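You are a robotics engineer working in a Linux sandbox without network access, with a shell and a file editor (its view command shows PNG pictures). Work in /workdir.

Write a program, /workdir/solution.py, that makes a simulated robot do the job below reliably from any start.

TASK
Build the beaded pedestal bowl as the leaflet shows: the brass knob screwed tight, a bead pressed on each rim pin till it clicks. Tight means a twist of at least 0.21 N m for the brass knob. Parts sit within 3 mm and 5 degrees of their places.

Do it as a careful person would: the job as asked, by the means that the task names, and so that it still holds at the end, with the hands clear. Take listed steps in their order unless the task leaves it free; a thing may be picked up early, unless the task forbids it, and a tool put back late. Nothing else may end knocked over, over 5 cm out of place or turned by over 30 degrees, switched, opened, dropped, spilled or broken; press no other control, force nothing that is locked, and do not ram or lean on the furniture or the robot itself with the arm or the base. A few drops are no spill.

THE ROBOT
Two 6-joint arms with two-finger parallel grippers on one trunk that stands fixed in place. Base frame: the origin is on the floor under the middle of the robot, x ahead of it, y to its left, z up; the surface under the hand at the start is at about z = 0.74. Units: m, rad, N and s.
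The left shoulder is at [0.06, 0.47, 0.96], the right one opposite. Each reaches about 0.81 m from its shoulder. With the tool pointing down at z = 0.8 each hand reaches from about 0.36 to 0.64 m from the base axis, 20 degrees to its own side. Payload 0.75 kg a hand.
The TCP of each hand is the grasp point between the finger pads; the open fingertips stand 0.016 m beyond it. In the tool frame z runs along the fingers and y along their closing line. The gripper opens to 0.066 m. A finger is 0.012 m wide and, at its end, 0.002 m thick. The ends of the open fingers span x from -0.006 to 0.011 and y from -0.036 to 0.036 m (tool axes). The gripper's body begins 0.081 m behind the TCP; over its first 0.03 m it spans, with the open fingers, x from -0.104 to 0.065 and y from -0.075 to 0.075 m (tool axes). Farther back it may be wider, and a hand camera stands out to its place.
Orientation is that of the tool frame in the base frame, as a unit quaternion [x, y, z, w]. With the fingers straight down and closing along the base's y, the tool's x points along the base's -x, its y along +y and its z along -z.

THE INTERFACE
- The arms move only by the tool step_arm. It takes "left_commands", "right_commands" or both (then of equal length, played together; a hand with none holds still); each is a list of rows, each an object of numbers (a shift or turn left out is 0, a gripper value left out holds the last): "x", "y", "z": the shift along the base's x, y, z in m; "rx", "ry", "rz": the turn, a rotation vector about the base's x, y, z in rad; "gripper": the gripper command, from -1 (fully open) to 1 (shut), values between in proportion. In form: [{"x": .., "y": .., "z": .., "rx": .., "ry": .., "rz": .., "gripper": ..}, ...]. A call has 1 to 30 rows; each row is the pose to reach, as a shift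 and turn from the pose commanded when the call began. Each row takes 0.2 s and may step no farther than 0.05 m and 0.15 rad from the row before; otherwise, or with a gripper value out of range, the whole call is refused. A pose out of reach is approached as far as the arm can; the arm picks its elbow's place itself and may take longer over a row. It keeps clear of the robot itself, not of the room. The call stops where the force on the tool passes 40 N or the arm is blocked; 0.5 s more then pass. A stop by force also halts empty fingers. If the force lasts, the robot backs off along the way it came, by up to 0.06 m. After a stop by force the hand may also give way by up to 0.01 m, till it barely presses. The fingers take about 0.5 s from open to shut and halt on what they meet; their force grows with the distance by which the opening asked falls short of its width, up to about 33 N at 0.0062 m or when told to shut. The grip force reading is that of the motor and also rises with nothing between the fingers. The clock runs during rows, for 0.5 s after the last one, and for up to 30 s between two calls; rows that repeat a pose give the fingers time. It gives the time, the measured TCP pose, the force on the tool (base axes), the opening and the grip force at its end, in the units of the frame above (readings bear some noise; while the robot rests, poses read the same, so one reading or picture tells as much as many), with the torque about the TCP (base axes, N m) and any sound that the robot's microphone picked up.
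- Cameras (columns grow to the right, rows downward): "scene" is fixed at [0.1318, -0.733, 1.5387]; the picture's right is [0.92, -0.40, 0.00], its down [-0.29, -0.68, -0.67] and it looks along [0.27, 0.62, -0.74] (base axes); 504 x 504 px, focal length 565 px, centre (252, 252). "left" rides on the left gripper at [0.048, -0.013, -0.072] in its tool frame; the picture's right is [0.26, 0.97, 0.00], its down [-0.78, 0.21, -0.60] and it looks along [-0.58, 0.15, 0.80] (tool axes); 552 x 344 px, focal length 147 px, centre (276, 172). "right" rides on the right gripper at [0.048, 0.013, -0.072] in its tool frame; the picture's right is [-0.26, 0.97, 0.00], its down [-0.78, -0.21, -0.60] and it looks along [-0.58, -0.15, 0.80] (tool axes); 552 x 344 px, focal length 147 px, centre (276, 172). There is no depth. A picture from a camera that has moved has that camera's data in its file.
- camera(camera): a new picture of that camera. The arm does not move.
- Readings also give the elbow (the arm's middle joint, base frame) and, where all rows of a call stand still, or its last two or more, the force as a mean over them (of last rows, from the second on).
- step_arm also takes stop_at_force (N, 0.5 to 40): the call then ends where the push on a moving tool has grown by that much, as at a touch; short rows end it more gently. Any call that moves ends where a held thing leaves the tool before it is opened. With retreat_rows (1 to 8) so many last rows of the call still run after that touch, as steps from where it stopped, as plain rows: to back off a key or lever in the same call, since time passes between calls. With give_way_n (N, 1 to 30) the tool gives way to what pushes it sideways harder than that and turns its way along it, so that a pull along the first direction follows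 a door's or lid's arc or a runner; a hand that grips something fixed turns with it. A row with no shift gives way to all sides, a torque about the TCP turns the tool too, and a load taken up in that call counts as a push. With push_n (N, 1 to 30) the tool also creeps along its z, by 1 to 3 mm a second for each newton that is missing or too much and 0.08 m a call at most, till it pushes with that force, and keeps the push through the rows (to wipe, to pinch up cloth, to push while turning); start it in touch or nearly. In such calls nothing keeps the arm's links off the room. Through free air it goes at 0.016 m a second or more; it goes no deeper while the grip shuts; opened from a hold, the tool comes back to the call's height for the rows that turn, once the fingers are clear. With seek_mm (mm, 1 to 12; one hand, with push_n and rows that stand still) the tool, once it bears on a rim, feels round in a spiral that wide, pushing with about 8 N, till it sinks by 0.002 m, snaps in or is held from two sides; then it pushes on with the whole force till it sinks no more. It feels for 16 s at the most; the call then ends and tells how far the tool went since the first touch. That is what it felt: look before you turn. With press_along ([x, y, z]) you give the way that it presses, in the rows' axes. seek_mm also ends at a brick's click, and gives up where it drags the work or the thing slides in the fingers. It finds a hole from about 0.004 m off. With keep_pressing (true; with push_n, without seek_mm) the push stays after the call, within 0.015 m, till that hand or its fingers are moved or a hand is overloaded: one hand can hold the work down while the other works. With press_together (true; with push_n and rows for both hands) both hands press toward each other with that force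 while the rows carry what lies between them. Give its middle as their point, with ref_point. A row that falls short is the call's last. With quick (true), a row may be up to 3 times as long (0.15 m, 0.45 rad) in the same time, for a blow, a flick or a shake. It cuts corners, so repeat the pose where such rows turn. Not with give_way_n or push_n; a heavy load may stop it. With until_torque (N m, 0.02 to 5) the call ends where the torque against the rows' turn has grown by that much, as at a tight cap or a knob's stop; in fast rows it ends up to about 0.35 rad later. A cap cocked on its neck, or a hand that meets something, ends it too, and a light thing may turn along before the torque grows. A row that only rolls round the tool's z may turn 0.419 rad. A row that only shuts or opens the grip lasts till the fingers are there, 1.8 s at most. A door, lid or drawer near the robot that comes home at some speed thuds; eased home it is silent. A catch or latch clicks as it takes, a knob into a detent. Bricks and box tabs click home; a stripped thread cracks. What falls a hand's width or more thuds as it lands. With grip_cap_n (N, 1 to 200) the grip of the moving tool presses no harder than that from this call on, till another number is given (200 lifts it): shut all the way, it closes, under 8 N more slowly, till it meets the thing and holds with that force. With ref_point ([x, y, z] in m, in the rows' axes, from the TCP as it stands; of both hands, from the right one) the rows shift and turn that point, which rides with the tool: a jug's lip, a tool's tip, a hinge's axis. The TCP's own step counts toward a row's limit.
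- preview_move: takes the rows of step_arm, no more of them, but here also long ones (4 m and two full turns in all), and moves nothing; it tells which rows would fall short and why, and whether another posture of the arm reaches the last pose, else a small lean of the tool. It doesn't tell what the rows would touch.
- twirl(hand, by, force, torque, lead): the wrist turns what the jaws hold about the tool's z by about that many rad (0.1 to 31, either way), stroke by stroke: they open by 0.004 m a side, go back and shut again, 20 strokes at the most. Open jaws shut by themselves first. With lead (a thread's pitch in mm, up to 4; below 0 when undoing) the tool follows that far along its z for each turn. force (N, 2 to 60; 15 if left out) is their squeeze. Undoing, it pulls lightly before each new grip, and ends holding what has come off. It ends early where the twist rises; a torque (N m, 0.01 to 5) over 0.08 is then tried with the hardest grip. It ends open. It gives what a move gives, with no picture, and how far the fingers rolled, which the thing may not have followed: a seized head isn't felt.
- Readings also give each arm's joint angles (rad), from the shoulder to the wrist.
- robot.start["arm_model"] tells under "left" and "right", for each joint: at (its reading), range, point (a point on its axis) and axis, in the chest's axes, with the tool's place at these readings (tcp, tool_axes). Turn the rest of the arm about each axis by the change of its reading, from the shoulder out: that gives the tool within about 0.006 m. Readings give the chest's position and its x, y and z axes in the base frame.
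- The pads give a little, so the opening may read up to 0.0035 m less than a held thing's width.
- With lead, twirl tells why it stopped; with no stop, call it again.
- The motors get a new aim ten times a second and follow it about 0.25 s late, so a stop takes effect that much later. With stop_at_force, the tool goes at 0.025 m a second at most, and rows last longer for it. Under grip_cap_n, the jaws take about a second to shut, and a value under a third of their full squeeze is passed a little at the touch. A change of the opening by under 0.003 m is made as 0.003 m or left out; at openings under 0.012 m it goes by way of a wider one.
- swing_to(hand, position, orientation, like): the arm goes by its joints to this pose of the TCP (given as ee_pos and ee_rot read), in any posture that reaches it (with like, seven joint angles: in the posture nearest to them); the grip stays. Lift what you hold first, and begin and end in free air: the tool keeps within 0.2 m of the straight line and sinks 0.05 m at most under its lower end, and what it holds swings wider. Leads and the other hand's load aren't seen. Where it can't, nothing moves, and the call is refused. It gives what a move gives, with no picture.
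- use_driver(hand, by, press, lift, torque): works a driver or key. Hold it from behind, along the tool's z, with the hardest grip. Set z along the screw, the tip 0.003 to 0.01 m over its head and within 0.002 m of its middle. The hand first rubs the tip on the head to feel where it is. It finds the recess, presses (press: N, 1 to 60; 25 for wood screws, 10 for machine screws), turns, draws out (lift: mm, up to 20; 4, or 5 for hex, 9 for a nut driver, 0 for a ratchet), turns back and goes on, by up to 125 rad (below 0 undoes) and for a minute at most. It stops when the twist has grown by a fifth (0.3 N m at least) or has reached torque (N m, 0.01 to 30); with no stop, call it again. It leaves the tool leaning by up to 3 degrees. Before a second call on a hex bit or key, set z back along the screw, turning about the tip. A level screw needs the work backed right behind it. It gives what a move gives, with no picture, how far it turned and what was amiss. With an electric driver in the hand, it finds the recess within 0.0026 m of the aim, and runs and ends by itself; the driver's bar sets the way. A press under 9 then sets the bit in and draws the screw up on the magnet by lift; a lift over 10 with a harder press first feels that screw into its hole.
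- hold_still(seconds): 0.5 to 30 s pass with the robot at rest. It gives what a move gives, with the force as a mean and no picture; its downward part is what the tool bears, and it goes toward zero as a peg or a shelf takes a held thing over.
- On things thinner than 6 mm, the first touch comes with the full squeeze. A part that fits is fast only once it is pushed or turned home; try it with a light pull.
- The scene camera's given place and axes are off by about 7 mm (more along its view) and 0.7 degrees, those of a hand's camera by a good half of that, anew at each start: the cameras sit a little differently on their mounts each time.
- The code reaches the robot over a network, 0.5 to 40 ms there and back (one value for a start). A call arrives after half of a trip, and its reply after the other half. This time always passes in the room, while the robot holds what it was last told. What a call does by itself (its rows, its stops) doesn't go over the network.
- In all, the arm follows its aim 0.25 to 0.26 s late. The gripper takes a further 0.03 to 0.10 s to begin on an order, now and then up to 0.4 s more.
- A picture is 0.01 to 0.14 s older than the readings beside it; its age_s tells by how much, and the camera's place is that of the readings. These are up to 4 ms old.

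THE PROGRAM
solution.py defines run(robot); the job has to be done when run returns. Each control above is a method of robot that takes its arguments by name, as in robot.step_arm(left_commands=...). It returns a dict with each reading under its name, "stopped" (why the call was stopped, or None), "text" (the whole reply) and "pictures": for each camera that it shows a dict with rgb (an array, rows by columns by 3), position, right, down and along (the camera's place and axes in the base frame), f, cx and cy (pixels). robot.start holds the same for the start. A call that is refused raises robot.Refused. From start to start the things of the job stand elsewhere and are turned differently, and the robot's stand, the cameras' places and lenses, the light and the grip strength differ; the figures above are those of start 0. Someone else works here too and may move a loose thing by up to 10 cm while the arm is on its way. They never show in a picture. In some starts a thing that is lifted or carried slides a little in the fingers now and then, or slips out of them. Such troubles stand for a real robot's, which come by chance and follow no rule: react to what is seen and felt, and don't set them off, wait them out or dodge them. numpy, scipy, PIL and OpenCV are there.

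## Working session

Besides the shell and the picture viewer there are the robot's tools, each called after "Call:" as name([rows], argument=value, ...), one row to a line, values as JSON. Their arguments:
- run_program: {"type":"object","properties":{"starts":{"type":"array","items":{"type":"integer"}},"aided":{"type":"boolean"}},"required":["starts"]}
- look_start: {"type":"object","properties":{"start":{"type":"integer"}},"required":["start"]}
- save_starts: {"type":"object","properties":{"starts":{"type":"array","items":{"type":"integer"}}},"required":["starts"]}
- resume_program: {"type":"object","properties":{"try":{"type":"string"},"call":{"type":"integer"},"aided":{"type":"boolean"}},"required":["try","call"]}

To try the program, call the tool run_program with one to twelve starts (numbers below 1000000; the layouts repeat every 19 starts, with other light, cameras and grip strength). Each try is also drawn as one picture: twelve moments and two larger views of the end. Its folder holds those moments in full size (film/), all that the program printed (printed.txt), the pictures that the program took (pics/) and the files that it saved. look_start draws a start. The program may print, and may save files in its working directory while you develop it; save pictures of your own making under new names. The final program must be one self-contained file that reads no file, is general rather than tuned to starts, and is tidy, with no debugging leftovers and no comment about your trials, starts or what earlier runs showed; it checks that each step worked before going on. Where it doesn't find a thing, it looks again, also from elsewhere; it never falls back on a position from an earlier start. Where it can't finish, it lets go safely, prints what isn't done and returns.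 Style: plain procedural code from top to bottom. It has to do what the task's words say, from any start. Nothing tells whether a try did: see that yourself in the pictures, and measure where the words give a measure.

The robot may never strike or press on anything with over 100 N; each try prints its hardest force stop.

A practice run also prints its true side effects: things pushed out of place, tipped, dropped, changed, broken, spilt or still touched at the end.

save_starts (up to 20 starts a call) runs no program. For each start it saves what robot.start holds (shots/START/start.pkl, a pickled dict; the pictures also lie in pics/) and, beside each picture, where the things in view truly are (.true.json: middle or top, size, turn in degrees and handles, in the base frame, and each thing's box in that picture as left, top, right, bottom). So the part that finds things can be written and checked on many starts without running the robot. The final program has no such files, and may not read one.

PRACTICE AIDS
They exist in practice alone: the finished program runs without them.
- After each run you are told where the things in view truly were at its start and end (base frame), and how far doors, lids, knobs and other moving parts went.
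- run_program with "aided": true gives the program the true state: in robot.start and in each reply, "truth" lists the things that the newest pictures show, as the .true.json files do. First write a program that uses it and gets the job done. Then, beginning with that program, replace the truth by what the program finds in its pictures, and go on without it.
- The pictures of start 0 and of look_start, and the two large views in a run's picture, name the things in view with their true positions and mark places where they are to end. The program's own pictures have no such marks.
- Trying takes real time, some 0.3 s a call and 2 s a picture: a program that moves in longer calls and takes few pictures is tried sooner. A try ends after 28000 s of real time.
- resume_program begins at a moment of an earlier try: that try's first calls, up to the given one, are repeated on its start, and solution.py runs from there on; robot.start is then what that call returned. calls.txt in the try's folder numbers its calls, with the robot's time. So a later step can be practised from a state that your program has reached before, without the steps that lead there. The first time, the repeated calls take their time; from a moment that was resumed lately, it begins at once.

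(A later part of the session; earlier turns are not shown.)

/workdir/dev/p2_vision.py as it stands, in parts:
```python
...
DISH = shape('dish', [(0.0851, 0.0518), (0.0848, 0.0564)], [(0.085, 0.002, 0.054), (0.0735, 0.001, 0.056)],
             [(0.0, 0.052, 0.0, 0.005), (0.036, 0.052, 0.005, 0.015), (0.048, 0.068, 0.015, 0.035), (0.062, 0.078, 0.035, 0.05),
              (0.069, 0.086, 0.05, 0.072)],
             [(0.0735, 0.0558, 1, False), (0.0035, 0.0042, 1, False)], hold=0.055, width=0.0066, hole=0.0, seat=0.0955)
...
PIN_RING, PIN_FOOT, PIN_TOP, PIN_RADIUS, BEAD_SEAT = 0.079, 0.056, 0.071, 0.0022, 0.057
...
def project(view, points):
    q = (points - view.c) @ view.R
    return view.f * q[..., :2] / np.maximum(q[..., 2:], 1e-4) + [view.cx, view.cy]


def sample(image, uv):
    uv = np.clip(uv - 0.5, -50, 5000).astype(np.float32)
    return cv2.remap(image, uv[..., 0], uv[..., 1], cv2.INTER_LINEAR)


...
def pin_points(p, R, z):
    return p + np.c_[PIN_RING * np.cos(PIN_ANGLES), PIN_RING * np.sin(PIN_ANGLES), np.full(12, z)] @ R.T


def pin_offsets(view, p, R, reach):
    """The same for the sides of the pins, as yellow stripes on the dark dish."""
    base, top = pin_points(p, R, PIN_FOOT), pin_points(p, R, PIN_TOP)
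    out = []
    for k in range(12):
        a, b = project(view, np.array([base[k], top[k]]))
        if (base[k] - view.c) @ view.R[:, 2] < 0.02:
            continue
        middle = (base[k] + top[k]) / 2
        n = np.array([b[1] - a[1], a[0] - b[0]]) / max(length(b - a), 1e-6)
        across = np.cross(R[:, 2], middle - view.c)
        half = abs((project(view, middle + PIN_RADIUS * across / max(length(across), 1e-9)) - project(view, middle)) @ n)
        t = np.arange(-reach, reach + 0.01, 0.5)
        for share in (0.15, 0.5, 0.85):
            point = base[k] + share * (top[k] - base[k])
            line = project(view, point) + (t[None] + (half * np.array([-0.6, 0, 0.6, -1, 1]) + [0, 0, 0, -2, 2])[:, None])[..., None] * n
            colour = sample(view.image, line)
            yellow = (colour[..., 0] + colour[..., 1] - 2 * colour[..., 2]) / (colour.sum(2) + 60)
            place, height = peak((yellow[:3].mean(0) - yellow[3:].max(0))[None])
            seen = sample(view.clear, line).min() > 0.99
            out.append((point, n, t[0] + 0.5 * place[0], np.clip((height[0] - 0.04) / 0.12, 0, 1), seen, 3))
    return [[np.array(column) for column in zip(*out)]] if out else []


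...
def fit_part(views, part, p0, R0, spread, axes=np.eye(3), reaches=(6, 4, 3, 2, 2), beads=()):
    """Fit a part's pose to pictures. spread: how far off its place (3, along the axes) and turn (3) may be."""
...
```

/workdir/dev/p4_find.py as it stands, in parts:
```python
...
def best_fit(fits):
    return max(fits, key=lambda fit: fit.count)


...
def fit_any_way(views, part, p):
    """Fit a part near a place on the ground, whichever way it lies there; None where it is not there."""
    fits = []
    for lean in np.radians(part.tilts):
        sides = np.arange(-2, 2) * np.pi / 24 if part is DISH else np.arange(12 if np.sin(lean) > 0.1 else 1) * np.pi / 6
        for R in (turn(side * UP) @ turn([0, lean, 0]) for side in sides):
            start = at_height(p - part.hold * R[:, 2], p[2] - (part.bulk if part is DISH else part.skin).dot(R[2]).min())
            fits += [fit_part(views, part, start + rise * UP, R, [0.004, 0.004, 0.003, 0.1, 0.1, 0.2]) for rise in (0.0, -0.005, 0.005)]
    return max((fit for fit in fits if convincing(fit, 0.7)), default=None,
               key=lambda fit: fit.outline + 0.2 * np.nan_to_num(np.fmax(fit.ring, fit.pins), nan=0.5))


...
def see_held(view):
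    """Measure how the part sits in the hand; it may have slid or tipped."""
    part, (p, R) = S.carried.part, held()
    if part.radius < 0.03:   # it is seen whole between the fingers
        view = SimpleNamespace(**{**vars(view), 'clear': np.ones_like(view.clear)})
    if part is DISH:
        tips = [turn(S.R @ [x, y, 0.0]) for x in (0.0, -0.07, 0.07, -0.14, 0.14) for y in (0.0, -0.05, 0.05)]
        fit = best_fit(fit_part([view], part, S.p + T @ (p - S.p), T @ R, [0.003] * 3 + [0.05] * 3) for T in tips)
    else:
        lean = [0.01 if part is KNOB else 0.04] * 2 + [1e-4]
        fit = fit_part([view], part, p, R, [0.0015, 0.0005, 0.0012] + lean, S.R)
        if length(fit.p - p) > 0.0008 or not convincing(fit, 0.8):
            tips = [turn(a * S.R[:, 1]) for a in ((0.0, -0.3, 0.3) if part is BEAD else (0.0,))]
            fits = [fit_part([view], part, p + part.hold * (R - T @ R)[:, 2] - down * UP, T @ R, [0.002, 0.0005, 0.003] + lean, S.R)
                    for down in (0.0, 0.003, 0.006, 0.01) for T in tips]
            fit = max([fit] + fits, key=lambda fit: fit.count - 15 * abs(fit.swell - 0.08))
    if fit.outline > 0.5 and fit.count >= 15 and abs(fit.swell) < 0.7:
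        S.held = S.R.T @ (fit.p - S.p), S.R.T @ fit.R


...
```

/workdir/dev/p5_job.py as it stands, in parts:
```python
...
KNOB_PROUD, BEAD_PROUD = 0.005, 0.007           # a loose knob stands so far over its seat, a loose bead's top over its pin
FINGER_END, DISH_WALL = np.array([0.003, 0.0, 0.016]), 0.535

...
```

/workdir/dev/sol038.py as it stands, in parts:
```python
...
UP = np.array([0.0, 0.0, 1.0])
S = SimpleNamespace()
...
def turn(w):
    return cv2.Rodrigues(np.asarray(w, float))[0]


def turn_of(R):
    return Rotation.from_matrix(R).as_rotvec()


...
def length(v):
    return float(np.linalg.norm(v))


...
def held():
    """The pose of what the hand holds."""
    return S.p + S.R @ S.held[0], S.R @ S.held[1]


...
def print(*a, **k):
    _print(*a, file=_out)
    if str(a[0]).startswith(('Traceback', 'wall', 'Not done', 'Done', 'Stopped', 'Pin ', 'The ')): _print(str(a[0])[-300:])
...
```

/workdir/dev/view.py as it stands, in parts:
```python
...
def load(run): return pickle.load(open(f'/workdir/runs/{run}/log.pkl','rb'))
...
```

```bash
cd /workdir/dev && python - <<'E'
def sub(f,a,b):
    s=open(f).read(); assert s.count(a)==1,(f,a,s.count(a)); open(f,'w').write(s.replace(a,b))
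sub('p2_vision.py','''def pin_offsets(view, p, R, reach):''','''def yellowness(view, uv):
    colour = sample(view.image, uv)
    return (colour[..., 0] + colour[..., 1] - 2 * colour[..., 2]) / (colour.sum(2) + 60)


def pin_ends(view, fit):
    """How well the pins near the camera begin and end where a fit of the dish has them."""
    points = np.array([pin_points(fit.p, fit.R, z) for z in (PIN_FOOT - 0.004, PIN_FOOT, PIN_FOOT + 0.002,
                                                             PIN_TOP - 0.002, PIN_TOP, PIN_TOP + 0.004)])
    brass = np.clip((yellowness(view, project(view, points)) - 0.08) / 0.12, 0, 1)
    return np.array([-1, 1, 1, 1, 1, -1]) @ brass @ (np.linalg.norm(points[4] - view.c, axis=1) < 0.1)


def pin_offsets(view, p, R, reach):''')
sub('p2_vision.py','''            colour = sample(view.image, line)
            yellow = (colour[..., 0] + colour[..., 1] - 2 * colour[..., 2]) / (colour.sum(2) + 60)
''','''            yellow = yellowness(view, line)
''')
sub('p4_find.py','''        tips = [turn(S.R @ [x, y, 0.0]) for x in (0.0, -0.07, 0.07, -0.14, 0.14) for y in (0.0, -0.05, 0.05)]
        fit = best_fit(fit_part([view], part, S.p + T @ (p - S.p), T @ R, [0.003] * 3 + [0.05] * 3) for T in tips)
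''','''        tips = [turn(S.R @ [x, y, 0.0]) for x in (0.0, -0.04, 0.04, -0.11, 0.11) for y in (0.0, -0.05, 0.05)]
        fits = [fit_part([view], part, S.p + T @ (p - S.p) + slid * S.R[:, 2], T @ R, [0.003] * 3 + [0.05] * 3)
                for slid in (0.0, -0.006, 0.006) for T in tips]
        fit = max(fits, key=lambda fit: fit.count + 25 * np.nan_to_num(fit.pins) + 4 * pin_ends(view, fit))
''')
sub('p4_find.py','''               key=lambda fit: fit.outline + 0.2 * np.nan_to_num(np.fmax(fit.ring, fit.pins), nan=0.5))''',
 '''               key=lambda fit: fit.outline + 0.2 * np.nan_to_num([fit.ring, fit.pins], nan=0.5).sum())''')
sub('p5_job.py','np.array([0.003, 0.0, 0.016]), 0.535','np.array([0.003, 0.0, 0.016]), 0.598')
E
cat > t37.py <<'E'
from rp import *
import time
pool=pickle.load(open('pool%s.pkl'%sys.argv[1],'rb')); rng=np.random.default_rng(int(sys.argv[1])); E=[]; t0=time.time()
for run,i,v,p,R,fs in pool:
    S.p,S.R=v.tool; S.carried=SimpleNamespace(part=DISH)
    for trial in range(3):
        s=[0,1,1][trial]
        T=turn(S.R@(np.radians([3,3,2.5])*rng.uniform(-1,1,3)*s)); d=S.R@(np.array([.003,.0005,.008])*rng.uniform(-1,1,3)*s)
        p1,R1=S.p+T@(p-S.p)+d,T@R; S.held=(S.R.T@(p1-S.p),S.R.T@R1)
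        see_held(v); e=(held()[0]-p)*1000; E.append((s,length(e[:2]),length(e)))
        if length(e)>1.5: print(run,i,trial,np.round(S.R.T@d*1000,1),np.round(np.degrees(S.R.T@turn_of(T)),1),np.round(e,1))
E=np.array(E)
for s in (0,1): print(s,len(E[E[:,0]==s]),np.round(np.percentile(E[E[:,0]==s,1],[50,90,100]),2))
print((time.time()-t0)/len(E))
E
(python t37.py 0 > a.txt & python t37.py 1 > b.txt; wait); cat a.txt b.txt
```

```text
038_18 89 2 [-1.6  0.4 -7.1] [-2.5  2.   1.4] [-2.8  1.9  2.7]
038_20 101 1 [-2.6  0.3 -6.9] [1.5 0.1 2.1] [0.6 1.6 0.5]
038_20 105 2 [-2.6 -0.1 -1.1] [ 2.7 -2.2  1.8] [ 0.7  2.4 -0. ]
038_22 86 2 [ 2.  -0.1 -2.8] [ 0.9  2.5 -2.2] [-2.  -3.4  2.7]
038_24 105 1 [-2.1  0.1  3.1] [-0.6  3.   2.1] [ 2.3  3.8 -1.3]
038_26 79 1 [-2.4 -0.  -1.7] [ 0.5 -1.9  2.4] [ 2.1  4.1 -1.4]
0 40 [0.3  0.57 0.78]
1 80 [0.29 0.96 4.59]
1.8755959212779998
038_19 114 2 [-2.  -0.1 -2.9] [ 2.  -2.6  1.6] [ 2.4  4.4 -1.7]
038_27 89 2 [-2.   0.1 -7.4] [-0.6 -0.9  2.4] [1.5 1.4 0.2]
0 35 [0.15 0.42 0.82]
1 70 [0.14 0.65 5.01]
1.935366526104155
```

```bash
cd /workdir/dev && python - <<'E'
def sub(f,a,b):
    s=open(f).read(); assert s.count(a)==1,(f,a,s.count(a)); open(f,'w').write(s.replace(a,b))
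sub('p4_find.py','''        tips = [turn(S.R @ [x, y, 0.0]) for x in (0.0, -0.04, 0.04, -0.11, 0.11) for y in (0.0, -0.05, 0.05)]
        fits = [fit_part([view], part, S.p + T @ (p - S.p) + slid * S.R[:, 2], T @ R, [0.003] * 3 + [0.05] * 3)
                for slid in (0.0, -0.006, 0.006) for T in tips]
        fit = max(fits, key=lambda fit: fit.count + 25 * np.nan_to_num(fit.pins) + 4 * pin_ends(view, fit))
''','''        for tips, spins in (([(x, y, 0.0) for x in (0.0, -0.04, 0.04, -0.11, 0.11) for y in (0.0, -0.05, 0.05)], [0.0]),
                            ([(0.0, 0.0, 0.0)], [0.0, -0.03, 0.03, -0.06, 0.06])):
            fits = [fit_part([view], part, S.p + T @ (p - S.p) + slid * S.R[:, 2], T @ R @ turn(spin * UP), [0.003] * 3 + [0.05] * 3)
                    for slid in (0.0, -0.006, 0.006) for T in (turn(S.R @ tip) for tip in tips) for spin in spins]
            fit = max(fits, key=lambda fit: fit.count + 25 * np.nan_to_num(fit.pins) + 4 * pin_ends(view, fit))
            p, R = fit.p, fit.R
''')
E
(python t37.py 0 > a.txt & python t37.py 1 > b.txt; wait); cat a.txt b.txt
```

```text
038_18 89 2 [-1.6  0.4 -7.1] [-2.5  2.   1.4] [ 1.6  4.8 -1.6]
038_20 101 1 [-2.6  0.3 -6.9] [1.5 0.1 2.1] [0.8 1.9 0.3]
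038_20 105 2 [-2.6 -0.1 -1.1] [ 2.7 -2.2  1.8] [ 0.6  2.7 -0.2]
038_24 105 1 [-2.1  0.1  3.1] [-0.6  3.   2.1] [ 1.   3.  -1.6]
038_26 79 1 [-2.4 -0.  -1.7] [ 0.5 -1.9  2.4] [ 2.1  4.7 -1.8]
0 40 [0.1  0.42 0.74]
1 80 [0.06 0.45 5.11]
2.2309524714946747
038_19 114 2 [-2.  -0.1 -2.9] [ 2.  -2.6  1.6] [ 2.7  5.8 -3.7]
038_27 89 2 [-2.   0.1 -7.4] [-0.6 -0.9  2.4] [ 1.9  3.5 -1.2]
0 35 [0.05 0.32 0.95]
1 70 [0.07 0.51 6.39]
2.3576245807466054
```

```bash
cd /workdir; ls dev; wc -l dev/p*.py; cat dev/final.sh; cat dev/build.sh
```

```text
003_start2.pkl
003_start2c.pkl
003_start6.pkl
003_start6c.pkl
a.txt
a10.py
a11.py
a12.py
a13.py
a2.py
a3.py
a4.py
a5.py
a6.py
a7.py
a8.py
a9.py
ap.txt
b.txt
bak031
bak038
base.py
build.sh
common.py
d32.pkl
dd
e10.py
e11.py
e12.py
e13.py
e14.py
e15.py
e16.py
e17.py
e18.py
e2.py
e3.py
e4.py
e5.py
e6.py
e7.py
e8.py
e9.py
final.sh
g.py
grid0.py
grid1.py
inject.py
k.py
lag.py
lv.py
old_p4.txt
p1_core.py
p2_vision.py
p3_plan.py
p4_find.py
p5_job.py
plan.txt
pool0.pkl
pool1.pkl
probe.py
reach.pkl
replay.py
rp.py
sol038.py
sol040.py
sum.py
t1.py
t10.py
t11.py
t12.py
t13.py
t14.py
t15.py
t16.py
t17.py
t18.py
t19.py
t2.py
t20.py
t21.py
t22.py
t23.py
t24.py
t25.py
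t26.py
t27.py
t28.py
t29.py
t3.py
t30.pkl
t30.py
t31.py
t32.py
t33.py
t34.py
t35.py
t36.py
t37.py
t4.py
t5.py
t6.py
t7.py
t8.py
t9.py
tl.py
view.py
wrap.py
  499 dev/p1_core.py
  277 dev/p2_vision.py
  182 dev/p3_plan.py
  230 dev/p4_find.py
  332 dev/p5_job.py
   12 dev/probe.py
 1532 total
#!/bin/bash
cd /workdir; cat dev/p[1-5]_*.py | grep -v '^ *checkpoint(' | sed 's/\[:NBEADS\]//' > solution.py; python -m py_compile solution.py; grep -c . solution.py
#!/bin/bash
# build.sh [-i] [extra files]: dev build with wrapper (-i: with injected troubles)
cd /workdir; I=""; if [ "$1" = "-i" ]; then I=dev/inject.py; shift; fi
cat dev/p[1-9]_*.py "$@" dev/wrap.py $I > solution.py; python -m py_compile solution.py
```

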